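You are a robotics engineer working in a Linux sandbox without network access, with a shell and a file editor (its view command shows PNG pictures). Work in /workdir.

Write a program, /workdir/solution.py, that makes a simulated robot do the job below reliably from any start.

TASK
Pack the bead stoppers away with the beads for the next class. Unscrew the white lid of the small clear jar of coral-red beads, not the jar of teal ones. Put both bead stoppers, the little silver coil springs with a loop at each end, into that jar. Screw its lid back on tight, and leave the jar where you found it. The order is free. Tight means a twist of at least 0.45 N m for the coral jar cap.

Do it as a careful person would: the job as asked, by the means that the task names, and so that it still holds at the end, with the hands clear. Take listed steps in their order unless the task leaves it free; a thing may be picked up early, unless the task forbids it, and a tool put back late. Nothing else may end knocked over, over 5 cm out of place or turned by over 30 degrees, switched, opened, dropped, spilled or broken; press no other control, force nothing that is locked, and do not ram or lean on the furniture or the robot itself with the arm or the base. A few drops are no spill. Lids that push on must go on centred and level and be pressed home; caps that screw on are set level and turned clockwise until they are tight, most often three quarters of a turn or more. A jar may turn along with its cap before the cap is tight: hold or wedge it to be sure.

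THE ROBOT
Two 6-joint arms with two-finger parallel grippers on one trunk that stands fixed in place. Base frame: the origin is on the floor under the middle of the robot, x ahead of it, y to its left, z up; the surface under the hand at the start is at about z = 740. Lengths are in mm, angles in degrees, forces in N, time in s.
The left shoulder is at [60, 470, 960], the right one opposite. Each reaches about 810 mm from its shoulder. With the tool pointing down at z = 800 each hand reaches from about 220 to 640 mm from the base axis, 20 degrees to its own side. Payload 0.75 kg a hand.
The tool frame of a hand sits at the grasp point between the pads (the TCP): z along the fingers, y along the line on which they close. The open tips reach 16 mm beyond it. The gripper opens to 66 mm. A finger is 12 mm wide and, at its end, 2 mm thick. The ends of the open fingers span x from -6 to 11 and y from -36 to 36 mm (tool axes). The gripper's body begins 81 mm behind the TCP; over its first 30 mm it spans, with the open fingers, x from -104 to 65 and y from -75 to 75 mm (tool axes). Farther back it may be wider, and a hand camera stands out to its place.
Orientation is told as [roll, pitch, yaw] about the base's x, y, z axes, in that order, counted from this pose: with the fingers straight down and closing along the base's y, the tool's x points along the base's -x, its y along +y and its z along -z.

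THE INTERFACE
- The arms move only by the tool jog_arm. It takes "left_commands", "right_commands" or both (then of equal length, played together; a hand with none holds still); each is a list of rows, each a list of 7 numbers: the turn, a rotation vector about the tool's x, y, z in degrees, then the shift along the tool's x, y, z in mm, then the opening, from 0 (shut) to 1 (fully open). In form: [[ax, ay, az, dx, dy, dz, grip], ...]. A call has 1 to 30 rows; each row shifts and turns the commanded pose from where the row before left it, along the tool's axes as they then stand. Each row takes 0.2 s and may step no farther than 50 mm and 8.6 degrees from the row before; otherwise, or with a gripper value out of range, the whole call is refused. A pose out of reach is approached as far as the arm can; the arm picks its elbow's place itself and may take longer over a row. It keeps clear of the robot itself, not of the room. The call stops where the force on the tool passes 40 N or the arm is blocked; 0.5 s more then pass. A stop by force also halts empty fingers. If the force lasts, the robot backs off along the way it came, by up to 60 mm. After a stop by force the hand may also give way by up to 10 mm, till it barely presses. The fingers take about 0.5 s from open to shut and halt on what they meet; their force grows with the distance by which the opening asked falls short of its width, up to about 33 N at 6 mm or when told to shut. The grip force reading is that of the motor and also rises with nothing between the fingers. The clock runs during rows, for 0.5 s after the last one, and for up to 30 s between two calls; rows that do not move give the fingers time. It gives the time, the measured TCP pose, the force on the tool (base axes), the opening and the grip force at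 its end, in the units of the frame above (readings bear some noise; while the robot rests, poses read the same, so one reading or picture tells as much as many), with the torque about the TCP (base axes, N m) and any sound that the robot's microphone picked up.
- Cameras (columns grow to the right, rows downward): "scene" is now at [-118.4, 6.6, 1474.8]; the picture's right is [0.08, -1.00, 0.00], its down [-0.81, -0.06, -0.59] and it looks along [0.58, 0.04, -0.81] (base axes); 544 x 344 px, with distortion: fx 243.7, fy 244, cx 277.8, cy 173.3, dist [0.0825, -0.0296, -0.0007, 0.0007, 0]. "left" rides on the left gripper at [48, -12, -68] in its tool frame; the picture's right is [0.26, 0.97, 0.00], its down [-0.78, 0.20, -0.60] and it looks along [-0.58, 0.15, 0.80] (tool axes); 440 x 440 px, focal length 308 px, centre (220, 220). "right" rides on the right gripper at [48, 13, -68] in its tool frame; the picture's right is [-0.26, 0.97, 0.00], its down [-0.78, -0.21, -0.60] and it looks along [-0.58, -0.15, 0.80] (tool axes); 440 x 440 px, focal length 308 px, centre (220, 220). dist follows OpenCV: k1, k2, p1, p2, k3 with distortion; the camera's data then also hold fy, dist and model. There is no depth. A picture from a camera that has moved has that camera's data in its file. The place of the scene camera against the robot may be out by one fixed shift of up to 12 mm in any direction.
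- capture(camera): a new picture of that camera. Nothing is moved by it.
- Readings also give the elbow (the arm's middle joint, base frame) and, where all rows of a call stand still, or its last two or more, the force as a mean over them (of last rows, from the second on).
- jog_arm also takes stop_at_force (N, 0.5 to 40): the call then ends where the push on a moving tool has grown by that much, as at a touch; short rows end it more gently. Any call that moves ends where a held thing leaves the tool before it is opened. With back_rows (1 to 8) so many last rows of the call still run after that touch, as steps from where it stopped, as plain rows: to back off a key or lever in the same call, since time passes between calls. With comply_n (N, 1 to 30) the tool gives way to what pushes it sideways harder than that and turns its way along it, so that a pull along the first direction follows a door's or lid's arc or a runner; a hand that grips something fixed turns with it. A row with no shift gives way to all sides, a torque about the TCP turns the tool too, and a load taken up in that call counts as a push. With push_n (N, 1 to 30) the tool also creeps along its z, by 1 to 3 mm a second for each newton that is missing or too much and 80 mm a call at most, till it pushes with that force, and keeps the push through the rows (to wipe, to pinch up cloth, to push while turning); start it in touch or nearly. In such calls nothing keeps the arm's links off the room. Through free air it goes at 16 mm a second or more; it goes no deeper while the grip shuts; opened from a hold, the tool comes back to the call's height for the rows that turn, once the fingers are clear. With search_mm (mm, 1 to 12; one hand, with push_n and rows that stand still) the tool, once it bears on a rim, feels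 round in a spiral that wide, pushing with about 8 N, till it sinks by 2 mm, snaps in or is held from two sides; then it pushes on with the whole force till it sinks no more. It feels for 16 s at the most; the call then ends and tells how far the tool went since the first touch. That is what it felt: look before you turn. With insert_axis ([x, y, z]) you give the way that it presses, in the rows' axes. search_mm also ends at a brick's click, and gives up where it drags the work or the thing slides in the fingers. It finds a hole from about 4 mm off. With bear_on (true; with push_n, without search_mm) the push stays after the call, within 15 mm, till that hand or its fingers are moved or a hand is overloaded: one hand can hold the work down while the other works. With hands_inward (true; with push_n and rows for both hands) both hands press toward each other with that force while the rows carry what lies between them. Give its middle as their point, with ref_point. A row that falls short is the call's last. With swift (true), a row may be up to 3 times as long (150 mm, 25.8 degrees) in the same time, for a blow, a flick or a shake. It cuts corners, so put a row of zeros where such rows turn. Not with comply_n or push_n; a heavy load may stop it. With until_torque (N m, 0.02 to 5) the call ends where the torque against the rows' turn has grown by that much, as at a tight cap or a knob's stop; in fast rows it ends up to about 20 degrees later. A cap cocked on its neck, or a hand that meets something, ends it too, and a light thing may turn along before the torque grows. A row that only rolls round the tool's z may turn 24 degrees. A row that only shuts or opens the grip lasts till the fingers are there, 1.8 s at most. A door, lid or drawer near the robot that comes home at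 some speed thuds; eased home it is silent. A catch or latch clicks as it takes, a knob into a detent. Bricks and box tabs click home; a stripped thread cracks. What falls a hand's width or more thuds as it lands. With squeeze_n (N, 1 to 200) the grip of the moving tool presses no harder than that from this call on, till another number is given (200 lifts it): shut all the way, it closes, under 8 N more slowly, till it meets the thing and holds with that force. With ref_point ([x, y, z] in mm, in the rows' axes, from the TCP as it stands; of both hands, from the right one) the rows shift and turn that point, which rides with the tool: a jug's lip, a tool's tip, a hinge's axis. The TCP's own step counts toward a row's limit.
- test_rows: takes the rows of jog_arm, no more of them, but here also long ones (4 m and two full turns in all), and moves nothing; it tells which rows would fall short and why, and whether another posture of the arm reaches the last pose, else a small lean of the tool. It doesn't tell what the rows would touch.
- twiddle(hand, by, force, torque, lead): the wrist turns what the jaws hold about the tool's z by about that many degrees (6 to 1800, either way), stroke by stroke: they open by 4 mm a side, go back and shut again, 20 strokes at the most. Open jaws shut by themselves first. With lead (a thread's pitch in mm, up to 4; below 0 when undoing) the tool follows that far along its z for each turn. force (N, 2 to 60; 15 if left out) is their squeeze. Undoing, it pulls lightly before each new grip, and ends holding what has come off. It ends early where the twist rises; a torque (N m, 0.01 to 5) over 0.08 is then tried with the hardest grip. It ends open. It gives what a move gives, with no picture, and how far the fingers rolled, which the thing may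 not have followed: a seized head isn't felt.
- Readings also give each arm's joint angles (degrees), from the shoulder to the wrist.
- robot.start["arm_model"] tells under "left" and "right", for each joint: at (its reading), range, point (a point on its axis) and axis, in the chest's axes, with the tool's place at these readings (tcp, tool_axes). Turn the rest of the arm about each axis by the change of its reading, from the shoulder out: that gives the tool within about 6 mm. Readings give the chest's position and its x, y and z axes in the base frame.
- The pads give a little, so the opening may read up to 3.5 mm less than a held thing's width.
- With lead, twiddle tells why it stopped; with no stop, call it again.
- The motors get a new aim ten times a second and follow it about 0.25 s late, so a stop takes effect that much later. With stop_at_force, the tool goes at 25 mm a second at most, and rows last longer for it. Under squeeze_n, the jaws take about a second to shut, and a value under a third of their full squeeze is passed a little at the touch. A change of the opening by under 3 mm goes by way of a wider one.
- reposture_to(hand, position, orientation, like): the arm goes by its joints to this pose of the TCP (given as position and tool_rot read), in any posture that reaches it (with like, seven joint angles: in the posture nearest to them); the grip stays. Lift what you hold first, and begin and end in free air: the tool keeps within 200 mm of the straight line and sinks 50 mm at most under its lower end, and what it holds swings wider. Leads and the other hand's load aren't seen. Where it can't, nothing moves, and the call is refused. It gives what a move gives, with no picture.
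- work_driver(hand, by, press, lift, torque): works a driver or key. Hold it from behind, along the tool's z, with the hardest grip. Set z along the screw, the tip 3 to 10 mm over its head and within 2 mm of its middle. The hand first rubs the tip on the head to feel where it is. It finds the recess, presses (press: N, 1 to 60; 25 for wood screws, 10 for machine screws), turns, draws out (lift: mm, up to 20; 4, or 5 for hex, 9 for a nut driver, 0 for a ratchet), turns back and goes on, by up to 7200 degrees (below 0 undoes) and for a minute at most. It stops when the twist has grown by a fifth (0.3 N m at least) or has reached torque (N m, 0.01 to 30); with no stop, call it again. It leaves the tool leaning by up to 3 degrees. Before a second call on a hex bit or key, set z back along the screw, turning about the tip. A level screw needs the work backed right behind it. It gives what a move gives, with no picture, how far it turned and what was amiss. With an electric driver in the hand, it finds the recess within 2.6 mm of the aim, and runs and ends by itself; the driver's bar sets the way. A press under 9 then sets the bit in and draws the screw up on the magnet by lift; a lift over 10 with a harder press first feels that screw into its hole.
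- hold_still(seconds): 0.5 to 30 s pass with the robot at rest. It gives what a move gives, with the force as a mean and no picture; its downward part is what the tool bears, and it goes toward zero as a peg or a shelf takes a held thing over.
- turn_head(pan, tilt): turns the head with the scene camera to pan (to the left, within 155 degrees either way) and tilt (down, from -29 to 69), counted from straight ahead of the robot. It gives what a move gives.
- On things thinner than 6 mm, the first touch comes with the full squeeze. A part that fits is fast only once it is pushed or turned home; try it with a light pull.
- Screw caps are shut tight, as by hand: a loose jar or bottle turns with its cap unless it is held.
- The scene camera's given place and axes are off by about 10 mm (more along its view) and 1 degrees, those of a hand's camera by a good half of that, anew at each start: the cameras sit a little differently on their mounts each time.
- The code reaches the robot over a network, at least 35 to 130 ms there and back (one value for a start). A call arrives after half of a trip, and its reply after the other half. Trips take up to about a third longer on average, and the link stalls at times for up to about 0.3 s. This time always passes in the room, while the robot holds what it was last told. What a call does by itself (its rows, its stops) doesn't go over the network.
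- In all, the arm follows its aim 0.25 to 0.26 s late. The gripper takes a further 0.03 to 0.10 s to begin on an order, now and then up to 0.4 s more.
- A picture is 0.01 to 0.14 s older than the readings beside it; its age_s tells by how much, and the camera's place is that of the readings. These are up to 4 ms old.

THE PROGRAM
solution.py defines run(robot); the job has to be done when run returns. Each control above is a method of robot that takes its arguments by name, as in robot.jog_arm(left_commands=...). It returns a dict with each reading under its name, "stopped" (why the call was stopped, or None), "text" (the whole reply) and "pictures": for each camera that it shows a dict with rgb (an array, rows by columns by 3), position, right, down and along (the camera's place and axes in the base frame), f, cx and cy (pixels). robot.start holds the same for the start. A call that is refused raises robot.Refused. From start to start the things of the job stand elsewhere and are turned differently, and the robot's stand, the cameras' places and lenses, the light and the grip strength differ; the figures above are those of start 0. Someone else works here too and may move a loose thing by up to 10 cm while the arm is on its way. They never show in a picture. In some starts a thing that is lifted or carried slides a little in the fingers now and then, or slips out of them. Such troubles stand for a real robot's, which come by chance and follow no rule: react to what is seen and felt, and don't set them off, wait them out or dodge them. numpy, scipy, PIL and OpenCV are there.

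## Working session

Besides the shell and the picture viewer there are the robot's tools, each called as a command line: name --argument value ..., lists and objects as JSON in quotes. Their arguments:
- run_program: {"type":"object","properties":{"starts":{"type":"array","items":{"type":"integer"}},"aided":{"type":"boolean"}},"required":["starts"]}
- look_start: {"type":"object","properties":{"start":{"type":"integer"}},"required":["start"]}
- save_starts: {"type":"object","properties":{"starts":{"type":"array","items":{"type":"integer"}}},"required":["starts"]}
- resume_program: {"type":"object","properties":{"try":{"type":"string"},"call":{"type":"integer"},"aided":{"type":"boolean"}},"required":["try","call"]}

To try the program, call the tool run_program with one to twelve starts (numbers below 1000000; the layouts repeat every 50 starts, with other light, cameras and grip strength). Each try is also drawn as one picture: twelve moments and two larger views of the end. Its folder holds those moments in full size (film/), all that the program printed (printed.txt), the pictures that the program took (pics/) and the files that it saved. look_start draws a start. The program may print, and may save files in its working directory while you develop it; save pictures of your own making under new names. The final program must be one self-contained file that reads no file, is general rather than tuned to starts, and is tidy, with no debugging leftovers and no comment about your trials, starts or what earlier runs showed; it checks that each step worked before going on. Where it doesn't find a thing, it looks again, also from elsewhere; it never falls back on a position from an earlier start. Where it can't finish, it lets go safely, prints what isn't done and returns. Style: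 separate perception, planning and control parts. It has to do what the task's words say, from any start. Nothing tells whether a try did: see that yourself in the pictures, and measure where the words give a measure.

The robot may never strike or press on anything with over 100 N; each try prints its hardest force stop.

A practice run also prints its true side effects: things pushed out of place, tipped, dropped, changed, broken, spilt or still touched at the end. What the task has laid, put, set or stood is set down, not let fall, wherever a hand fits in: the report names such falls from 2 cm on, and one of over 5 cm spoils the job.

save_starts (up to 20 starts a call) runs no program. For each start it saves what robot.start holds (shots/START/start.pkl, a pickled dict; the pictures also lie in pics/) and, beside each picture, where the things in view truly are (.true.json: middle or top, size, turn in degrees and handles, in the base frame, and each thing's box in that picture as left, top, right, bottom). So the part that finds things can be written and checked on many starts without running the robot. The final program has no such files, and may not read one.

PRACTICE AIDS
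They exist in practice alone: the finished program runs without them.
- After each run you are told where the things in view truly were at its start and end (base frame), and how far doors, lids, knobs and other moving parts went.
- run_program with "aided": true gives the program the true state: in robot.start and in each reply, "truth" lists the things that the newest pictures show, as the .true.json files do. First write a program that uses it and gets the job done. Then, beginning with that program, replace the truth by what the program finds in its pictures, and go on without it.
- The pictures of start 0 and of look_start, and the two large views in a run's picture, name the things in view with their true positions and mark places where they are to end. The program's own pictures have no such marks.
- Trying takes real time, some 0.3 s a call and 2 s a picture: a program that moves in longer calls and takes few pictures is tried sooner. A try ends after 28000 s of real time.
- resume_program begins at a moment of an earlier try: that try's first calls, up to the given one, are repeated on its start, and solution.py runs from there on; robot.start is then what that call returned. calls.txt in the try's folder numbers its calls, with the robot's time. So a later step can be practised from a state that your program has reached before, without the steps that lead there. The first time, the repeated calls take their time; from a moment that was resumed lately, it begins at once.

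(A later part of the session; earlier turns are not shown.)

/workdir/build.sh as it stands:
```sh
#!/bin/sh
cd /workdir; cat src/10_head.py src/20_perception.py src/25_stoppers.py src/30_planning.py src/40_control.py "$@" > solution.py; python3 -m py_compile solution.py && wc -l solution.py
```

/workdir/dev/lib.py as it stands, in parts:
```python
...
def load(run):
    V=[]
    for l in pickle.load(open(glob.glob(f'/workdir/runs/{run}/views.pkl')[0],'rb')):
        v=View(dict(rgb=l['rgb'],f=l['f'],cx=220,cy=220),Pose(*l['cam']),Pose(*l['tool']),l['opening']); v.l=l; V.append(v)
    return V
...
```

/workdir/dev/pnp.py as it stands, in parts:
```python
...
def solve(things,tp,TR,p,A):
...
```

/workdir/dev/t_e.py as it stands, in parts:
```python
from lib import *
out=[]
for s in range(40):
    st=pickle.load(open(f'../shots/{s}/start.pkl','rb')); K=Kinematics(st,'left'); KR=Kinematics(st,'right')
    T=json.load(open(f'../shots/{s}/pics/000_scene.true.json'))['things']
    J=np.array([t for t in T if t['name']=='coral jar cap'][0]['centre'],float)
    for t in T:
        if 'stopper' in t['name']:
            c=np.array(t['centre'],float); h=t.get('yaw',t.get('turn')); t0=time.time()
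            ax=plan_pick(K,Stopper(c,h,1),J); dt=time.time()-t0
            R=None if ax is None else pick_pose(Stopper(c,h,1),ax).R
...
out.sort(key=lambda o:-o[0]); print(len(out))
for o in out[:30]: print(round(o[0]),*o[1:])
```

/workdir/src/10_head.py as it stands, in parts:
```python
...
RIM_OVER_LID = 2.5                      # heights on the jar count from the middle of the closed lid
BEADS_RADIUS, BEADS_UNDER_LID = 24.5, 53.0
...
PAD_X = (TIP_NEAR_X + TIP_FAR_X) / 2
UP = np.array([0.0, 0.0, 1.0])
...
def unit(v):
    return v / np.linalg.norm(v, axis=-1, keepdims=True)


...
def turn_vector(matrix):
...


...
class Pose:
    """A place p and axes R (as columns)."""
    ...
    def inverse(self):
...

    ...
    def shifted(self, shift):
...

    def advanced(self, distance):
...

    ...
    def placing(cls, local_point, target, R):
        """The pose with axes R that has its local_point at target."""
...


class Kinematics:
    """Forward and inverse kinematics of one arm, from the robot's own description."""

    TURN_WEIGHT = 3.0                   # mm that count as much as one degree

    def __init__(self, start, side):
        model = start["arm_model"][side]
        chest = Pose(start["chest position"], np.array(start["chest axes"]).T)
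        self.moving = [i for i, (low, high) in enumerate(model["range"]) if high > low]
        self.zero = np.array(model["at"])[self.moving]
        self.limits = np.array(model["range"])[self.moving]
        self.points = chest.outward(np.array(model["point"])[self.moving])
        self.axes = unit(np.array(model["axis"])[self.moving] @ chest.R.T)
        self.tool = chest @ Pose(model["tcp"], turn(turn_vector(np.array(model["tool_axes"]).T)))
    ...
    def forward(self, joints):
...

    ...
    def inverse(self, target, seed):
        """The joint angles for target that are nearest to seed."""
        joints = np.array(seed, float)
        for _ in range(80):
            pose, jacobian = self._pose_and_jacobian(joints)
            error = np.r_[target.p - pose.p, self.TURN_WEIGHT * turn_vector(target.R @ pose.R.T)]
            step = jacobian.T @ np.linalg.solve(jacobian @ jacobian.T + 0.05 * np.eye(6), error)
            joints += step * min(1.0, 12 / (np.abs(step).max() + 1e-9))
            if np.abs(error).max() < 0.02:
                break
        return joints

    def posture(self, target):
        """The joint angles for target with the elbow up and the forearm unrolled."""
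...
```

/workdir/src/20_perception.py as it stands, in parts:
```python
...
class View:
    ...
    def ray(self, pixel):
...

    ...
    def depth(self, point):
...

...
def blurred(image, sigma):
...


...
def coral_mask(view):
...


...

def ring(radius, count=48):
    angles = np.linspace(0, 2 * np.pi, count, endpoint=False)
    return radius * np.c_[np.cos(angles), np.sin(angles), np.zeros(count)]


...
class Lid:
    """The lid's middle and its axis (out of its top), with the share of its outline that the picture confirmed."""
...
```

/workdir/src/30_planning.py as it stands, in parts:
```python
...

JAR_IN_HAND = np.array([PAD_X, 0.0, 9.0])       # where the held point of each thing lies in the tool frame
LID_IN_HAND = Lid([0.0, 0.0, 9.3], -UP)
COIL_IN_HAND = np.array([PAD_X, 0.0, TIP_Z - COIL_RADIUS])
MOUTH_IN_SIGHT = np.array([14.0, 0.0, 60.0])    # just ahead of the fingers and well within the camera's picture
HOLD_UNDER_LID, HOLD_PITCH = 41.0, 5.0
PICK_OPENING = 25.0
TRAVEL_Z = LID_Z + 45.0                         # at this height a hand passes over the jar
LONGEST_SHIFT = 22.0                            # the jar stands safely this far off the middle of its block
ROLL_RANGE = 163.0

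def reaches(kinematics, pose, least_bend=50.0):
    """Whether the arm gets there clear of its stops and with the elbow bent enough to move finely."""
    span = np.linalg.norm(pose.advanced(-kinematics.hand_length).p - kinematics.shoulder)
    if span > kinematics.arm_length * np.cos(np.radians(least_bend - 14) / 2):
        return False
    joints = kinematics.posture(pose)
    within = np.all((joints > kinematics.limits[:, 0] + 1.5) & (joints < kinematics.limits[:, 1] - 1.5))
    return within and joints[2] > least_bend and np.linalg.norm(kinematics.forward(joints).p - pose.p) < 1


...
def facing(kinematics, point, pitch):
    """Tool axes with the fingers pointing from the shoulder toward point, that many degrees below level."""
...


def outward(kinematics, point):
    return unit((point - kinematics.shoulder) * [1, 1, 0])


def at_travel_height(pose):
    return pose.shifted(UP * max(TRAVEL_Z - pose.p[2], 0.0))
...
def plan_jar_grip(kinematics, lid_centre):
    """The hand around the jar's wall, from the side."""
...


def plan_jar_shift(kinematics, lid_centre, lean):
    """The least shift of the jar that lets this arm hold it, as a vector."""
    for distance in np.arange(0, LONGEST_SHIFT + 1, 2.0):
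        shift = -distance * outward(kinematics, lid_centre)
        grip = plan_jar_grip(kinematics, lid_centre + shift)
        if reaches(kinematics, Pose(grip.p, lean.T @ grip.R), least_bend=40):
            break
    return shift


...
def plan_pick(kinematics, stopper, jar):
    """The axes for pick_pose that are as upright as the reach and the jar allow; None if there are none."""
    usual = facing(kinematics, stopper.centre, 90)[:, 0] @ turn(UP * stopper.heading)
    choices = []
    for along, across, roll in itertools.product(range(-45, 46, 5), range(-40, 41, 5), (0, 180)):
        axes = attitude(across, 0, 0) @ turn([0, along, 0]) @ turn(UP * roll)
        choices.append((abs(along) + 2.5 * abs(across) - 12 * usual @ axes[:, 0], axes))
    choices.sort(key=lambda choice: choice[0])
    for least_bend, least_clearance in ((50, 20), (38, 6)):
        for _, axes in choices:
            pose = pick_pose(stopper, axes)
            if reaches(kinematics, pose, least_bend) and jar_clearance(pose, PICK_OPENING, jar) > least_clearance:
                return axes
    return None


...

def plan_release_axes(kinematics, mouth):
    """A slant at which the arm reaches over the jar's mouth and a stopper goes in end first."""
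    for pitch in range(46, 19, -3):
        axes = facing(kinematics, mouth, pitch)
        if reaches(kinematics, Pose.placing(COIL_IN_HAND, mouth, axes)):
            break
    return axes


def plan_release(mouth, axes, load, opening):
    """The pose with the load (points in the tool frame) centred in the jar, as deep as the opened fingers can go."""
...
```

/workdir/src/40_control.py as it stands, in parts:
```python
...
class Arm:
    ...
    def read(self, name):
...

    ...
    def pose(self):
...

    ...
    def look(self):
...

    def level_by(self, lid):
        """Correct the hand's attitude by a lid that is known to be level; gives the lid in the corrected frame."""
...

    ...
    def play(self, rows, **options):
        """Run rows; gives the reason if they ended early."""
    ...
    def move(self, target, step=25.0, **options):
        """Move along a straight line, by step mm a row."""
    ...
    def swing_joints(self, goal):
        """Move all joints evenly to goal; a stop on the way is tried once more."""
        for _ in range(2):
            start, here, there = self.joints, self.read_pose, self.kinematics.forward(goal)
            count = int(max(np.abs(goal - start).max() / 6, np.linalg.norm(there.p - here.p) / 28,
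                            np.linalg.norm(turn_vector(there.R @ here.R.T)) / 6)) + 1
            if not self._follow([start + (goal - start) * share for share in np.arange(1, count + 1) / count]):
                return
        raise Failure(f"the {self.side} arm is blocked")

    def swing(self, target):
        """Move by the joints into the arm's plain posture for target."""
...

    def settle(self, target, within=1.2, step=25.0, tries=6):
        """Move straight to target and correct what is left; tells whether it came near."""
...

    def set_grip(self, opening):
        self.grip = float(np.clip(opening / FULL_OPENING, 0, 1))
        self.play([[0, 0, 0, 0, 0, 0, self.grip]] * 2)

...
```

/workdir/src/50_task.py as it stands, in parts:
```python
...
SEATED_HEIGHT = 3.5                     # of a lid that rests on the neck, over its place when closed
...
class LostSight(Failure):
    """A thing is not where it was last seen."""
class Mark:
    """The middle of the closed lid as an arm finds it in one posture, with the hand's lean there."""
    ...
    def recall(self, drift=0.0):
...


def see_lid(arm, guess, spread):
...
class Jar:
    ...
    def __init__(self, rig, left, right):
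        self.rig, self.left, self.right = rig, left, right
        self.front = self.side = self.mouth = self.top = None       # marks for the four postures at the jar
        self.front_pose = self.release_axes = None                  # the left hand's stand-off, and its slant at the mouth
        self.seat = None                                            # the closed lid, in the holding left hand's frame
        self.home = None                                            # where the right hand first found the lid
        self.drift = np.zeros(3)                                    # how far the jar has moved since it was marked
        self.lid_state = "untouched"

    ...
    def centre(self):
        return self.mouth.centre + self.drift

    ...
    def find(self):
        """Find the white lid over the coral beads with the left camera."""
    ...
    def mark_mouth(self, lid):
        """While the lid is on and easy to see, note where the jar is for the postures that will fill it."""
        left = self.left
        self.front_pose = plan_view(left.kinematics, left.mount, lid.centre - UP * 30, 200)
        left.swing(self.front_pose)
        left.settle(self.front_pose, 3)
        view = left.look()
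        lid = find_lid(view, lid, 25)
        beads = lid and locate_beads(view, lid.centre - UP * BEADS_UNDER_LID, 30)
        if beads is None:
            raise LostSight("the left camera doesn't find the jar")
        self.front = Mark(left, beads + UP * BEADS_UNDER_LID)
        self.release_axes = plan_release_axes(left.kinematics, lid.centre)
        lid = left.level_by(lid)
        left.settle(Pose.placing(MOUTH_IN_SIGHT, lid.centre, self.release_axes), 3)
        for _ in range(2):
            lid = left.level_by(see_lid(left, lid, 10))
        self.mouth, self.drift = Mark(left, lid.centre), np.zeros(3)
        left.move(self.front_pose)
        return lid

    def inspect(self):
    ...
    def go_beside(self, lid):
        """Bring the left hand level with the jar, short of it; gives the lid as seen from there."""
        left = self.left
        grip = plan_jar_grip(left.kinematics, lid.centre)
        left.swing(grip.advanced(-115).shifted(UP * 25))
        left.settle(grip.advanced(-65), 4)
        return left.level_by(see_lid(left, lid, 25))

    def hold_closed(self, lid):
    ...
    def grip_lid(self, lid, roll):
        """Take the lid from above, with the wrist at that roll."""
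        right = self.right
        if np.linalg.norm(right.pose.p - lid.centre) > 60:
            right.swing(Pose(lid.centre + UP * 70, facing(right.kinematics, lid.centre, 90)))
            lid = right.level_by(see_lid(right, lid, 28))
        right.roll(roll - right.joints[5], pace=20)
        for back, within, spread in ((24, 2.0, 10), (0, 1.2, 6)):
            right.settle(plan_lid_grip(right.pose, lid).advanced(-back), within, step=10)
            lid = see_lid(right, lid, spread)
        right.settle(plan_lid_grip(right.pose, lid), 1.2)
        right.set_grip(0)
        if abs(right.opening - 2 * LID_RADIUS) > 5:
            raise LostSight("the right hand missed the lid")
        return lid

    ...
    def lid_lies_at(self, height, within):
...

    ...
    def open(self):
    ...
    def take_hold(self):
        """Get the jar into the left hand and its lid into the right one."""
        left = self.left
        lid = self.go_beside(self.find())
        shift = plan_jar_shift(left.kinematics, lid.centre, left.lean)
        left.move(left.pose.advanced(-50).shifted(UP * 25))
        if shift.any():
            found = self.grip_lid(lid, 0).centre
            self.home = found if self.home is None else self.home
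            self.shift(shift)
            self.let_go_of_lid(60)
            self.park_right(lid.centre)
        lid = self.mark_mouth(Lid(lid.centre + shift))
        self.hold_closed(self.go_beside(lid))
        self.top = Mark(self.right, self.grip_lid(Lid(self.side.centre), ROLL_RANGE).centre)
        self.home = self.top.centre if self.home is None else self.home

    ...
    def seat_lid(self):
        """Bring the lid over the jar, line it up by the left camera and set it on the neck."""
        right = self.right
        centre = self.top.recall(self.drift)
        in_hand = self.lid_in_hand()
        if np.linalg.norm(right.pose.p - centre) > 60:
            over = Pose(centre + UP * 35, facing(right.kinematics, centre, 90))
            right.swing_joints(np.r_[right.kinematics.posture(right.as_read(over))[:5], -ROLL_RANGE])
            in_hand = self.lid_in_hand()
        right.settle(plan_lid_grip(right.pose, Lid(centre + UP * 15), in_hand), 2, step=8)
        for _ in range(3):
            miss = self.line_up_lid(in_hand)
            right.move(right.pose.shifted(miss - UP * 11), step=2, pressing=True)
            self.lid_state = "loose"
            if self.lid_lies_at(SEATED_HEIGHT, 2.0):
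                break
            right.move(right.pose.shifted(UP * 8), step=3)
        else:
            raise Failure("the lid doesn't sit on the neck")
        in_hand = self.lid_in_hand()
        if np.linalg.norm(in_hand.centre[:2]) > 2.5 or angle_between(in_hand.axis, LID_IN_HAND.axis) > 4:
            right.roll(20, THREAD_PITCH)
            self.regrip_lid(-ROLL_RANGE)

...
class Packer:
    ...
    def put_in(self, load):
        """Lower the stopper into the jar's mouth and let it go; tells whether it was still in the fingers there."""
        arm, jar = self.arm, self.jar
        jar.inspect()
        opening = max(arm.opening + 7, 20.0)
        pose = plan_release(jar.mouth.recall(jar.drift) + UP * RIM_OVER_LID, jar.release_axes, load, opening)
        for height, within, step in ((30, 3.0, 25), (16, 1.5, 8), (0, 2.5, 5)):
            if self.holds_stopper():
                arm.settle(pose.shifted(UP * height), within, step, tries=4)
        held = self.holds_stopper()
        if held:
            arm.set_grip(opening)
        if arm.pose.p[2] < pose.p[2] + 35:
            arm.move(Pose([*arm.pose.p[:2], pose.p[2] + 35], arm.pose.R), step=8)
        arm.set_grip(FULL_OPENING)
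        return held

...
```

```bash
cd /workdir/dev; python3 t_id.py 012_start33 | head -14; python3 - <<'E'
import pickle,numpy as np
C=pickle.load(open('../runs/012_start33/calls.pkl','rb'))
for i,c in enumerate(C):
    r=c['reply']
    if 78<r['time']<108: print(i,r['time'],len(c['args'].get('left_commands',[])),r['left_position'],r['left_joint angles'],r['left_ft_force'],r['left_elbow'],[k for k in r if 'reach' in k or 'allow' in k],r['stopped'])
print(C[46]['reply']['text'])
E
grep -h "settle<1.3" ../runs/012_start6/trace.txt; grep -A3 hold_closed ../runs/012_start6/trace.txt | head -3; grep -B4 hold_closed ../runs/012_start6/trace.txt
```

```text
012_start33 left 21 off [-0.4  0.9 -1.5 -0.4  3.2  3.1] rms before [1.7 4.  1.  0.4 0.3] after [0.6 0.5 0.6 0.1 0.2]
[61. 44. 54. -1. 42.  1.] [ -4.4 -10.   11.3  -2.6   1.4] [ 0.5  0.5  0.3 -0.  -0.1]
[ 61.  60.  74.   0. -41.  -2.] [-7.5  1.9 14.  -3.7  0.6] [ 0.2  0.8 -0.3  0.  -0.3]
[61. 48. 70.  6. -8. -8.] [-3.4 -2.9 12.6 -3.5  1.3] [-1.2 -0.8  0.8  0.   0.4]
[61. 48. 70.  6. -8. -8.] [-2.5 -2.6 12.7 -3.7  1.2] [-0.3 -0.5  0.9 -0.2  0.3]
[ 60.  57.  80.   1. -45.  -3.] [-7.6  1.7 13.4 -3.7  0.7] [-0.1  0.1 -0.7  0.  -0.1]
[ 60.  63.  66.   1. -37.  -4.] [-7.2  1.2 12.3 -3.6  0.6] [ 0.1  0.4 -0.1  0.1 -0.2]
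[ 60.  67.  56.   1. -31.  -4.] [-6.7  0.7 11.1 -3.6  0.6] [-0.   0.6 -0.1  0.  -0.3]
[61. 40. 62. -7. 36.  5.] [ -5.4 -10.4  11.5  -2.5   1.2] [ 0.8 -0.5  1.1 -0.  -0.1]
[ 60.  58.  79.  -0. -44.  -1.] [-7.7  1.5 13.5 -3.7  0.6] [ 0.1  0.  -1.   0.  -0.2]
[61. 47. 70.  4. -8. -5.] [-3.4 -2.6 12.4 -3.7  1.3] [-0.7 -0.2  0.5 -0.2  0.4]
[61. 47. 70.  4. -8. -5.] [-3.5 -2.6 12.  -3.7  1.3] [-0.8 -0.2  0.1 -0.2  0.3]
[ 60.  57.  80.   0. -45.  -3.] [-7.4  2.  13.8 -3.8  0.6] [ 0.2  0.4 -0.5 -0.  -0.2]
[ 60.  63.  67.   0. -37.  -3.] [-7.4  1.2 12.  -3.8  0.6] [ 0.   0.5 -0.4 -0.1 -0.2]
33 78.7 4 [405.8, -125.3, 845.6] [60.0, 57.2, 0.0, 79.9, 0.7, -45.0, -3.1] [3.5, -5.2, -5.8] [203.5, 226.2, 1070.1] ["left joints allow a turn about the tool's z of"] None
34 81.8 7 [422.3, -157.6, 847.4] [60.1, 62.3, 0.0, 67.1, 0.6, -36.9, -3.5] [1.6, -0.9, -3.2] [206.6, 217.3, 1048.2] ["left joints allow a turn about the tool's z of"] None
35 83.3 4 [422.4, -158.0, 846.8] [60.1, 62.5, 0.0, 66.8, 0.4, -36.9, -3.2] [-3.3, 4.5, -1.4] [205.7, 216.1, 1044.8] ["left joints allow a turn about the tool's z of"] None
36 84.7 4 [424.0, -159.0, 844.1] [60.2, 63.1, 0.0, 66.0, 1.3, -36.5, -3.8] [6.1, -10.3, -7.9] [205.9, 215.3, 1043.7] ["left joints allow a turn about the tool's z of"] None
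37 86.8 5 [436.9, -183.1, 862.4] [60.1, 66.8, 0.0, 55.0, 0.8, -30.7, -3.8] [-0.1, 3.1, 5.0] [209.6, 210.8, 1025.8] ["left joints allow a turn about the tool's z of"] None
38 88.5 5 [435.7, -182.2, 857.4] [60.1, 66.9, 0.0, 55.3, 0.5, -30.6, -3.1] [-5.8, 8.8, 7.0] [211.6, 211.4, 1024.5] ["left joints allow a turn about the tool's z of"] None
39 90.1 5 [435.5, -182.3, 857.3] [60.1, 66.9, 0.0, 55.3, 0.2, -30.7, -3.1] [-4.0, 8.0, 5.2] [211.6, 211.4, 1024.5] ["left joints allow a turn about the tool's z of"] None
40 91.8 5 [435.1, -182.6, 855.5] [60.1, 67.0, 0.0, 55.3, 0.1, -30.2, -3.4] [-9.9, 17.2, 6.7] [211.6, 211.4, 1024.5] ["left joints allow a turn about the tool's z of"] None
41 93.4 5 [436.2, -181.9, 856.0] [60.1, 67.0, 0.0, 55.3, 0.9, -30.6, -3.6] [1.7, -1.5, 2.0] [212.0, 208.9, 1022.5] ["left joints allow a turn about the tool's z of"] None
42 95.0 5 [435.6, -180.5, 852.3] [60.1, 67.1, 0.0, 55.8, 0.9, -30.9, -3.6] [0.1, 2.4, 2.1] [212.0, 208.9, 1022.5] ["left joints allow a turn about the tool's z of"] None
43 97.3 5 [437.0, -181.6, 854.1] [60.0, 67.1, 0.0, 55.1, 0.6, -29.9, -3.4] [-11.2, 18.8, 7.6] [208.0, 212.6, 1020.6] ["left joints allow a turn about the tool's z of"] None
44 98.9 5 [437.2, -182.1, 857.2] [60.0, 67.1, 0.0, 55.1, 0.6, -30.8, -3.2] [-1.6, 2.5, 4.2] [208.0, 212.6, 1020.6] ["left joints allow a turn about the tool's z of"] None
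45 100.6 5 [437.1, -182.0, 856.7] [60.0, 67.1, 0.0, 55.1, 0.6, -30.8, -3.3] [-0.1, 0.6, 1.7] [212.5, 207.9, 1023.4] ["left joints allow a turn about the tool's z of"] None
46 102.2 5 [437.4, -181.3, 855.0] [59.9, 67.1, 0.0, 55.2, -0.1, -30.4, -2.9] [-0.7, 1.2, 3.6] [206.5, 211.0, 1021.2] ["left joints allow a turn about the tool's z of"] None
47 103.8 5 [438.1, -180.6, 856.0] [59.9, 67.2, 0.0, 55.2, 0.8, -30.9, -3.2] [-1.3, 3.8, 3.9] [206.5, 211.0, 1021.2] ["left joints allow a turn about the tool's z of"] None
48 105.5 5 [434.9, -182.7, 854.5] [60.2, 67.2, 0.0, 55.2, 0.6, -30.4, -3.4] [-1.2, 0.0, 1.3] [207.6, 210.4, 1019.2] ["left joints allow a turn about the tool's z of"] None
49 106.5 2 [435.0, -182.6, 854.3] [60.2, 67.2, 0.0, 55.2, 0.6, -30.4, -3.3] [-1.0, -0.2, 1.4] [207.6, 210.4, 1019.2] ["left joints allow a turn about the tool's z of"] None
time: 102.2
left_position: [437.4, -181.3, 855.0]
left_tool_rot: [58.3, -86.6, -118.3]
left_ft_force: [-0.7, 1.2, 3.6]
left_ft_torque: [0.27, 0.16, 0.06]
left_opening: 66.1
left_grip_force: 0.0
left_joint angles: [59.9, 67.1, 0.0, 55.2, -0.1, -30.4, -2.9]
left_elbow: [206.5, 211.0, 1021.2]
right_position: [540.6, -428.3, 940.3]
right_tool_rot: [-1.9, -3.4, 3.4]
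right_ft_force: [-1.6, 0.3, -0.2]
right_ft_torque: [0.0, -0.05, -0.01]
right_opening: 65.8
right_grip_force: 0.0
right_joint angles: [5.8, 24.6, 0.0, 78.6, -2.1, 73.5, 2.9]
right_elbow: [238.2, -451.0, 1207.5]
left joints allow a turn about the tool's z of: [170.0, -180.0]
chest position: [-0.1, 0.1, 959.8]
chest axes: [[1.0, 0.0, 0.0], [0.0, 1.0, 0.0], [0.0, 0.0, 1.0]]
head pan, tilt: [-29.1, 61.9]
   l settle<1.3 n4 miss[-0.9 -0.9 -0.1] q[66.8 59.1] 
   l settle<1.3 n1 miss[ 0.   0.4 -0.9] q[67. 59.] 
51 hold_closed  op 52.4/66.0 v9  ead jar[400, -200, 836]y-90t0 jar cap[400, -200, 870]y-90t0 stopper[305, -9, 745]y21t0
55 see_lid lid[ 402.6 -196.2  870.1] ax[-1.8 -1.3] s0.91 op 52.4/66.0 v10  
   r settle<2.0 n1 miss[-0.8  0.1 -1.5] q[19.2 94.9] 
44 see_lid lid[ 394.7 -201.   871.2] ax[0.  0.2] s0.97 op 65.8/66.0 v8  
   l settle<1.3 n4 miss[-0.9 -0.9 -0.1] q[66.8 59.1] 
51 clasp  op 52.4/66.0 v8  
51 see_lid lid[ 395.1 -201.   871.9] ax[-0.1  0.1] s0.94 op 52.4/66.0 v9  
51 hold_closed  op 52.4/66.0 v9  ead jar[400, -200, 836]y-90t0 jar cap[400, -200, 870]y-90t0 stopper[305, -9, 745]y21t0
```

```bash
cd /workdir; ls runs/012_start6/film; python3 -c "
import cv2,glob,numpy as np
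f=sorted(glob.glob('runs/012_start6/film/*'))
ims=[cv2.imread(f[i]) for i in (3,10)]; print(ims[0].shape)
cv2.imwrite('pics/m.png',np.hstack(ims))"
```

```text
00_0s.png
01_14s.png
02_37s.png
03_55s.png
04_76s.png
05_93s.png
06_106s.png
07_126s.png
08_153s.png
09_183s.png
10_220s.png
11_249s.png
(400, 640, 3)
```

View /workdir/pics/m.png

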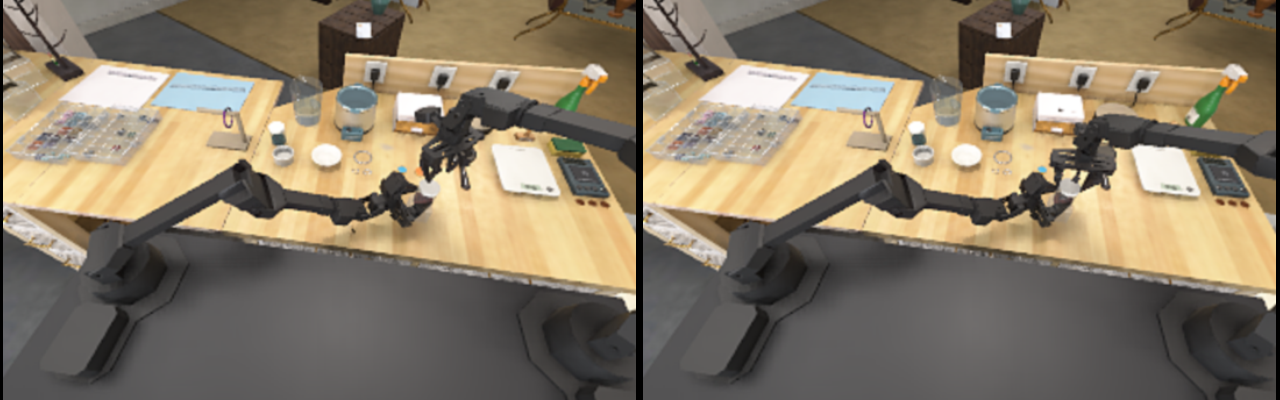

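```bash
cd /workdir; awk '$0 ~ /26[0-9]\./' runs/012_start5/calls.txt | cut -c1-160; head -3 runs/012_start5/calls.txt | cut -c1-200; cp solution.py /tmp/keep.py; cat > solution.py <<'E'
def show(r):
    print(r['time'], r['stopped'], r['right_position'], r['right_ft_force'], r['left_position'], [l for l in r['text'].split('\n') if not l.startswith(('left_','right_','chest','head','time'))][:4])
def cap(robot):
    r=robot.capture(camera='left'); print([(t['name'],t['centre'],t['tilt']) for t in r['truth'] if 'coral' in t['name']])
def run(robot):
    show(robot.start); cap(robot)
    r=robot.jog_arm(right_commands=[[0,0,0,0,0,0,0]]*3,push_n=8,search_mm=4); show(r); cap(robot)
    r=robot.jog_arm(right_commands=[[0,0,0,0,0,0,0]]*3,push_n=8,search_mm=4); show(r); cap(robot)
E
```

```text
145 260.5 s jog_arm
146 262.0 s jog_arm
147 262.1 s capture
148 264.9 s jog_arm
149 265.0 s capture
150 267.5 s jog_arm
151 267.6 s capture
1 0.4 s capture
2 2.7 s capture
3 6.4 s jog_arm
```

resume_program --try "012_start5" --call 148 --aided true

```text
start 5: the program ran to its end; ended at 289 s after 5 calls; force stops 0; side effects: jar coral is still touched; jar coral/cap is still touched; picture: runs/013_start5/film.png
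truly, at the start (base frame, mm): coral bead jar middle [350.0, -150.0, 836.0], turned -90.0 degrees; spring bead stopper middle [286.0, 129.0, 745.0], turned -122.0 degrees; spring bead stopper middle [423.0, 85.0, 745.0], turned -12.0 degrees; coral jar cap middle [350.0, -150.0, 869.0], turned -90.0 degrees; acrylic block middle [350.0, -150.0, 770.0], turned -90.0 degrees; silver band ring middle [500.0, 50.0, 742.0], turned -90.0 degrees; silver signet ring middle [500.0, 10.0, 744.0], turned -90.0 degrees; repair dish middle [540.0, 160.0, 752.0], turned -90.0 degrees; silver bangle middle [570.0, 30.0, 743.0], turned -90.0 degrees; round resin pendant middle [530.0, -110.0, 742.0], turned -90.0 degrees; bead dish middle [515.0, 310.0, 757.0], turned -90.0 degrees; oval resin pendant middle [530.0, -170.0, 742.0], turned -90.0 degrees
truly, at the end (base frame, mm): coral bead jar middle [346.0, -153.0, 836.0], turned -90.0 degrees; spring bead stopper middle [345.0, -159.0, 838.0], turned -71.0 degrees; spring bead stopper middle [342.0, -149.0, 831.0], turned 125.0 degrees; coral jar cap middle [346.0, -153.0, 872.0], turned -122.0 degrees; acrylic block middle [350.0, -150.0, 770.0], turned -90.0 degrees; round resin pendant middle [530.0, -110.0, 742.0], turned -90.0 degrees; silver signet ring middle [500.0, 10.0, 744.0], turned -90.0 degrees; silver band ring middle [500.0, 50.0, 742.0], turned -90.0 degrees; silver bangle middle [570.0, 30.0, 743.0], turned -90.0 degrees; hand mirror middle [585.0, -315.0, 746.0], turned 0.0 degrees; repair dish middle [540.0, 160.0, 752.0], turned -90.0 degrees; lamp tray middle [765.0, -160.0, 759.0], slid to 0.0 (shut 0.0, open 100.0); bead scale middle [585.0, -510.0, 749.0], turned -90.0 degrees
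truly, parts that move: bead scale tare button slides from 0 (shut) to 2 (open) mm: -0 at the start, -0 to -0 on the way, -0 at the end; 10 dollar key slides from 0 (shut) to 2 (open) mm: -0 at the start, -0 to -0 on the way, -0 at the end; turntable key slides from 0 (shut) to 2 (open) mm: -0 at the start, -0 to -0 on the way, -0 at the end; cleaner start key slides from 0 (shut) to 2 (open) mm: -0 at the start, -0 to -0 on the way, -0 at the end; lamp timer key slides from 0 (shut) to 2 (open) mm: -0 at the start, -0 to -0 on the way, -0 at the end; lamp tray slides from 0 (shut) to 100 (open) mm: 0 at the start, 0 to 0 on the way, 0 at the end
264.9 None [348.8, -148.6, 886.8] [2.8, 1.9, 12.0] [350.0, -143.4, 833.6] ["right joints allow a turn about the tool's z of: [340.0, -10.0]"]
[('coral bead jar', [350.0, -151.0, 836.0], 0), ('coral jar cap', [350.0, -149.0, 878.0], 1)]
271.5 stopped in row 3 (right hand): it sank and bears again, or is held from two sides; the commanded pose is now the measured one [345.9, -152.5, 881.2] [4.8, 6.1, 5.3] [347.7, -144.5, 833.6] ["right joints allow a turn about the tool's z of: [340.0, -10.0]", 'the right tool went since the first touch: [-3.0, -3.6, -5.4]', 'stopped in row 3 (right hand): it sank and bears again, or is held from two sides; the commanded pose is now the measured one']
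[('coral bead jar', [347.0, -152.0, 836.0], 0), ('coral jar cap', [347.0, -152.0, 872.0], 0)]
289.1 None [344.3, -153.3, 881.1] [-8.9, -14.6, 12.9] [346.3, -145.1, 833.4] ["right joints allow a turn about the tool's z of: [340.0, -10.0]", 'the right tool went since the first touch: [-3.1, -1.6, -0.1]']
[('coral bead jar', [346.0, -153.0, 836.0], 0), ('coral jar cap', [346.0, -153.0, 872.0], 0)]
```

```bash
cd /workdir; python3 - <<'E'
def sub(f,a,b):
    s=open(f).read(); assert s.count(a)==1,(f,a); open(f,'w').write(s.replace(a,b))
P='src/30_planning.py'
sub(P,'[PAD_X, 0.0, 9.0]) ','[PAD_X, 0.0, 10.0])')
sub(P,'41.0, 5.0','40.0, 9.0')
sub(P,'LONGEST_SHIFT = 22.0                            # the jar stands safely this far off the middle of its block','LONGEST_SHIFT = 26.0                            # the jar stands safely this far toward a corner of its block')
sub(P,'''def reaches(kinematics, pose, least_bend=50.0):
    """Whether the arm gets there clear of its stops and with the elbow bent enough to move finely."""
    span = np.linalg.norm(pose.advanced(-kinematics.hand_length).p - kinematics.shoulder)
    if span > kinematics.arm_length * np.cos(np.radians(least_bend - 14) / 2):
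        return False
    joints = kinematics.posture(pose)
    within = np.all((joints > kinematics.limits[:, 0] + 1.5) & (joints < kinematics.limits[:, 1] - 1.5))
    return within and joints[2] > least_bend and np.linalg.norm(kinematics.forward(joints).p - pose.p) < 1
''','''def reaches(kinematics, pose, stretch=0.945):
    """Whether the arm gets there clear of its stops and within that share of its length, so that it can move finely."""
    if np.linalg.norm(pose.advanced(-kinematics.hand_length).p - kinematics.shoulder) > stretch * kinematics.arm_length:
        return False
    joints = kinematics.posture(pose)
    within = np.all((joints > kinematics.limits[:, 0] + 4) & (joints < kinematics.limits[:, 1] - 4))
    return within and np.linalg.norm(kinematics.forward(joints).p - pose.p) < 1
''')
sub(P,'''        shift = -distance * outward(kinematics, lid_centre)
        grip = plan_jar_grip(kinematics, lid_centre + shift)
        if reaches(kinematics, Pose(grip.p, lean.T @ grip.R), least_bend=40):''','''        shift = distance * unit(np.sign(kinematics.shoulder - lid_centre) * [1, 1, 0])
        grip = plan_jar_grip(kinematics, lid_centre + shift)
        if reaches(kinematics, Pose(grip.p, lean.T @ grip.R), stretch=0.97):''')
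sub(P,'''def outward(kinematics, point):
    return unit((point - kinematics.shoulder) * [1, 1, 0])


''','')
sub(P,'for least_bend, least_clearance in ((50, 20), (38, 6)):','for stretch, least_clearance in ((0.945, 20), (0.97, 6)):')
sub(P,'reaches(kinematics, pose, least_bend) and','reaches(kinematics, pose, stretch) and')
sub('src/20_perception.py','''def ring(radius''','''def nearest_beads(view, guess):
    """The middle of the largest coral patch, as far from the camera as the guess; the guess if there is none."""
    count, _, stats, centres = cv2.connectedComponentsWithStats((blurred(coral_mask(view), 4) > 0.5).astype(np.uint8))
    if count < 2:
        return guess
    return view.camera.p + view.ray(centres[1 + stats[1:, cv2.CC_STAT_AREA].argmax()]) * view.depth(guess)


def ring(radius''')
T='src/50_task.py'
sub(T,'''        left.settle(grip.advanced(-65), 4)
        return left.level_by(see_lid(left, lid, 25))
''','''        left.settle(grip.advanced(-80), 4)
        view = left.look()
        beads = nearest_beads(view, lid.centre - UP * BEADS_UNDER_LID)
        if np.linalg.norm(beads - lid.centre) > 110:
            raise LostSight("the jar isn't in front of the left hand")
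        left.settle(plan_jar_grip(left.kinematics, beads + UP * BEADS_UNDER_LID).advanced(-75), 8)
        return left.level_by(see_lid(left, Lid(beads + UP * BEADS_UNDER_LID), 25))
''')
sub(T,'''        lid = self.go_beside(self.find())
        shift = plan_jar_shift(left.kinematics, lid.centre, left.lean)
        left.move(left.pose.advanced(-50).shifted(UP * 25))
''','''        lid = self.find()
        from_above, from_side = Mark(left, lid.centre), Mark(left, self.go_beside(lid).centre)
        shift = plan_jar_shift(left.kinematics, from_side.centre, left.lean)
        left.move(left.pose.advanced(-40).shifted(UP * 25))
''')
sub(T,'''        lid = self.mark_mouth(Lid(lid.centre + shift))
        self.hold_closed(self.go_beside(lid))
        self.top = Mark(self.right, self.grip_lid(Lid(self.side.centre), ROLL_RANGE).centre)
''','''        self.mark_mouth(Lid(from_above.recall(shift)))
        self.hold_closed(self.go_beside(Lid(from_side.recall(shift))))
        self.top = Mark(self.right, self.grip_lid(Lid(from_above.centre + shift), ROLL_RANGE).centre)
''')
sub(T,'''        for _ in range(2):
            lid = left.level_by(see_lid(left, lid, 10))
        self.mouth, self.drift = Mark(left, lid.centre), np.zeros(3)
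        left.move(self.front_pose)
        return lid
''','''        lid = left.level_by(see_lid(left, lid, 20))
        left.settle(Pose.placing(MOUTH_IN_SIGHT, lid.centre, self.release_axes), 3)
        self.mouth, self.drift = Mark(left, left.level_by(see_lid(left, lid, 8)).centre), np.zeros(3)
''')
sub(T,'''        left.settle(Pose.placing(MOUTH_IN_SIGHT, lid.centre, self.release_axes), 3)
        lid = left.level_by(see_lid(left, lid, 20))''','''        left.swing(Pose.placing(MOUTH_IN_SIGHT + UP * 15, lid.centre, self.release_axes))
        lid = left.level_by(see_lid(left, lid, 20))''')
sub(T,'''self.mouth, self.drift = Mark(left, left.level_by(see_lid(left, lid, 8)).centre), np.zeros(3)
''','''self.mouth, self.drift = Mark(left, left.level_by(see_lid(left, lid, 8)).centre), np.zeros(3)
        left.swing(self.front_pose)
''')
sub(T,'return self.mouth.centre + self.drift','return self.top.centre + self.drift')
sub(T,'see_lid(right, lid, 28)','see_lid(right, lid, 35)')
sub(T,'''            if self.lid_lies_at(SEATED_HEIGHT, 2.0):
                break
''','''            if self.lid_lies_at(SEATED_HEIGHT, 2.0):
                break
            right.feel_round(3.0, push=7.0)
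            if self.lid_lies_at(SEATED_HEIGHT, 2.0):
                break
''')
sub('src/40_control.py','''    def set_grip(''','''    def feel_round(self, width, push):
        """Press along the tool's z and feel round in a spiral until what is held sinks in."""
        self.play([[0, 0, 0, 0, 0, 0, self.grip]] * 3, push_n=push, search_mm=width)
        self.aim = self.read_pose

    def set_grip(''')
E
./build.sh src/50_task.py dev/dbg.py dev/trace.py; cd dev; cat > t_d.py <<'E'
from lib import *
st=pickle.load(open('../shots/0/start.pkl','rb')); K=Kinematics(st,'left')
for j in ((450,-200),(400,-200),(450,-150),(350,-200)):
    c=np.array([*j,869.5]); s=plan_jar_shift(K,c,np.eye(3)); print(j,s,K.posture(plan_jar_grip(K,c)),K.posture(plan_jar_grip(K,c+s)),K.posture(Pose.placing(COIL_IN_HAND,c+s,plan_release_axes(K,c+s))))
for r,i in (('012_start3',3),('012_start35',2),('012_start6',2)):
    v=load(r)[i]; print(nearest_beads(v,v.tool.outward([12,0,74]))+UP*53)
E
python3 t_d.py; grep -h "see_lid" ../runs/012_start6/trace.txt | head -1
```

```text
1492 solution.py
(450, -200) [-14.1  14.1   0. ] [ 59.8  70.5  47.   -0.  -18.5  -0. ] [ 60.2  65.8  57.3  -0.  -24.1  -0. ] [60.2 58.4 50.3  0.   9.4 -0.1]
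(400, -200) [-0.  0.  0.] [ 63.1  64.8  59.5  -0.  -25.2  -0. ] [ 63.1  64.8  59.5  -0.  -25.2  -0. ] [63.1 57.7 49.6  0.  13.7 -0.1]
(450, -150) [-0.  0.  0.] [ 57.8  61.2  67.5  -0.  -29.6  -0. ] [ 57.8  61.2  67.5  -0.  -29.6  -0. ] [57.8 54.4 52.5  0.  20.1 -0.1]
(350, -200) [-0.  0.  0.] [ 66.6  60.8  68.4  -0.  -30.1  -0. ] [ 66.6  60.8  68.4  -0.  -30.1  -0. ] [66.6 55.  49.6  0.  25.4 -0.1]
[ 310. -177.  868.]
[ 435.6 -171.9  866.9]
[ 395.8 -204.5  870.1]
16 see_lid lid[ 395.2 -201.   870.8] ax[ 1.3 -0.1] s1.00 op 65.8/66.0 v2  
```

```bash
cd /workdir; python3 - <<'E'
def sub(f,a,b):
    s=open(f).read(); assert s.count(a)==1,(f,a); open(f,'w').write(s.replace(a,b))
H='src/10_head.py'
sub(H,'''    TURN_WEIGHT = 3.0                   # mm that count as much as one degree
''','''    TURN_WEIGHT = 3.0                   # mm that count as much as one degree
    FOREARM_WEIGHT = np.array([0, 0, 0, 0.2, 0, 0])     # keeps the forearm from whirling when the wrist is straight
''')
sub(H,'''            step = jacobian.T @ np.linalg.solve(jacobian @ jacobian.T + 0.05 * np.eye(6), error)
            joints += step * min(1.0, 12 / (np.abs(step).max() + 1e-9))
            if np.abs(error).max() < 0.02:
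''','''            step = np.linalg.solve(jacobian.T @ jacobian + np.diag(self.FOREARM_WEIGHT ** 2 + 0.05),
                                   jacobian.T @ error - self.FOREARM_WEIGHT ** 2 * joints)
            joints += step * min(1.0, 12 / (np.abs(step).max() + 1e-9))
            if np.abs(step).max() < 0.003:
''')
T='src/50_task.py'
sub(T,'''        self.release_axes = plan_release_axes(left.kinematics, lid.centre)
        lid = left.level_by(lid)
        left.swing(Pose.placing(MOUTH_IN_SIGHT + UP * 15, lid.centre, self.release_axes))
        lid = left.level_by(see_lid(left, lid, 20))
        left.settle(Pose.placing(MOUTH_IN_SIGHT, lid.centre, self.release_axes), 3)
        self.mouth, self.drift = Mark(left, left.level_by(see_lid(left, lid, 8)).centre), np.zeros(3)
''','''        lid = left.level_by(lid)
        self.release_pitch = plan_release_pitch(left.kinematics, lid.centre)
        for farther, spread in ((15, 20), (0, 8)):
            axes = left.lean @ facing(left.kinematics, lid.centre, self.release_pitch)
            left.swing(Pose.placing(MOUTH_IN_SIGHT + UP * farther, lid.centre, axes))
            lid = left.level_by(see_lid(left, lid, spread))
        self.mouth, self.drift = Mark(left, lid.centre), np.zeros(3)
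''')
sub(T,"self.front_pose = self.release_axes = None ","self.front_pose = self.release_pitch = None")
sub(T,'''        pose = plan_release(jar.mouth.recall(jar.drift) + UP * RIM_OVER_LID, jar.release_axes, load, opening)
        for height, within, step in ((30, 3.0, 25), (16, 1.5, 8), (0, 2.5, 5)):
''','''        mouth = jar.mouth.recall(jar.drift) + UP * RIM_OVER_LID
        pose = plan_release(mouth, arm.lean @ facing(arm.kinematics, mouth, jar.release_pitch), load, opening)
        arm.swing(pose.shifted(UP * 32))
        for height, within, step in ((18, 2.0, 8), (0, 2.5, 5)):
''')
P='src/30_planning.py'
sub(P,'''def plan_release_axes(kinematics, mouth):
    """A slant at which the arm reaches over the jar's mouth and a stopper goes in end first."""
    for pitch in range(46, 19, -3):
        axes = facing(kinematics, mouth, pitch)
        if reaches(kinematics, Pose.placing(COIL_IN_HAND, mouth, axes)):
            break
    return axes
''','''def plan_release_pitch(kinematics, mouth):
    """A slant at which the arm reaches over the jar's mouth and a stopper goes in end first."""
    for pitch in range(46, 19, -3):
        if reaches(kinematics, Pose.placing(COIL_IN_HAND, mouth, facing(kinematics, mouth, pitch))):
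            break
    return pitch
''')
E
./build.sh src/50_task.py dev/dbg.py dev/trace.py; cd dev; python3 t_e.py | head -5;  python3 - <<'E'
from lib import *
st=pickle.load(open('../shots/0/start.pkl','rb')); K=Kinematics(st,'left')
for q in ([60,48,70,18,-2,-20],[45,50,60,-40,50,60],[60,40,60,0,60,160]):
    q=np.array(q,float); P=K.forward(q); r=K.inverse(P,q); Q=K.forward(r); print(r,Q.p-P.p,turn_vector(Q.R@P.R.T),K.posture(P))
E
```

```text
1496 solution.py
80
635 35 [457. -26.] 596 -88 [-0. 20.] 0.0
628 36 [525.  48.] 696 26 [-20.  -0.] 0.0
627 33 [524.  48.] 695 81 [ -4.8 -15. ] 0.0
627 14 [529.  54.] 703 -71 [-4.8 15. ] 0.0
[59.8 48.  70.   2.2 -1.9 -4.3] [ 0.2  0.1 -0. ] [-0.1  0.1 -0.3] [59.8 48.  70.   2.2 -1.9 -4.3]
[ 44.9  50.1  59.7 -39.5  50.2  59.5] [ 0.2 -0.1  0.1] [-0.1  0.3 -0. ] [ 44.9  50.1  59.7 -39.5  50.2  59.5]
[ 60.  40.  60.   0.  60. 160.] [0. 0. 0.] [0. 0. 0.] [ 60.  40.  60.   0.  60. 160.]
```

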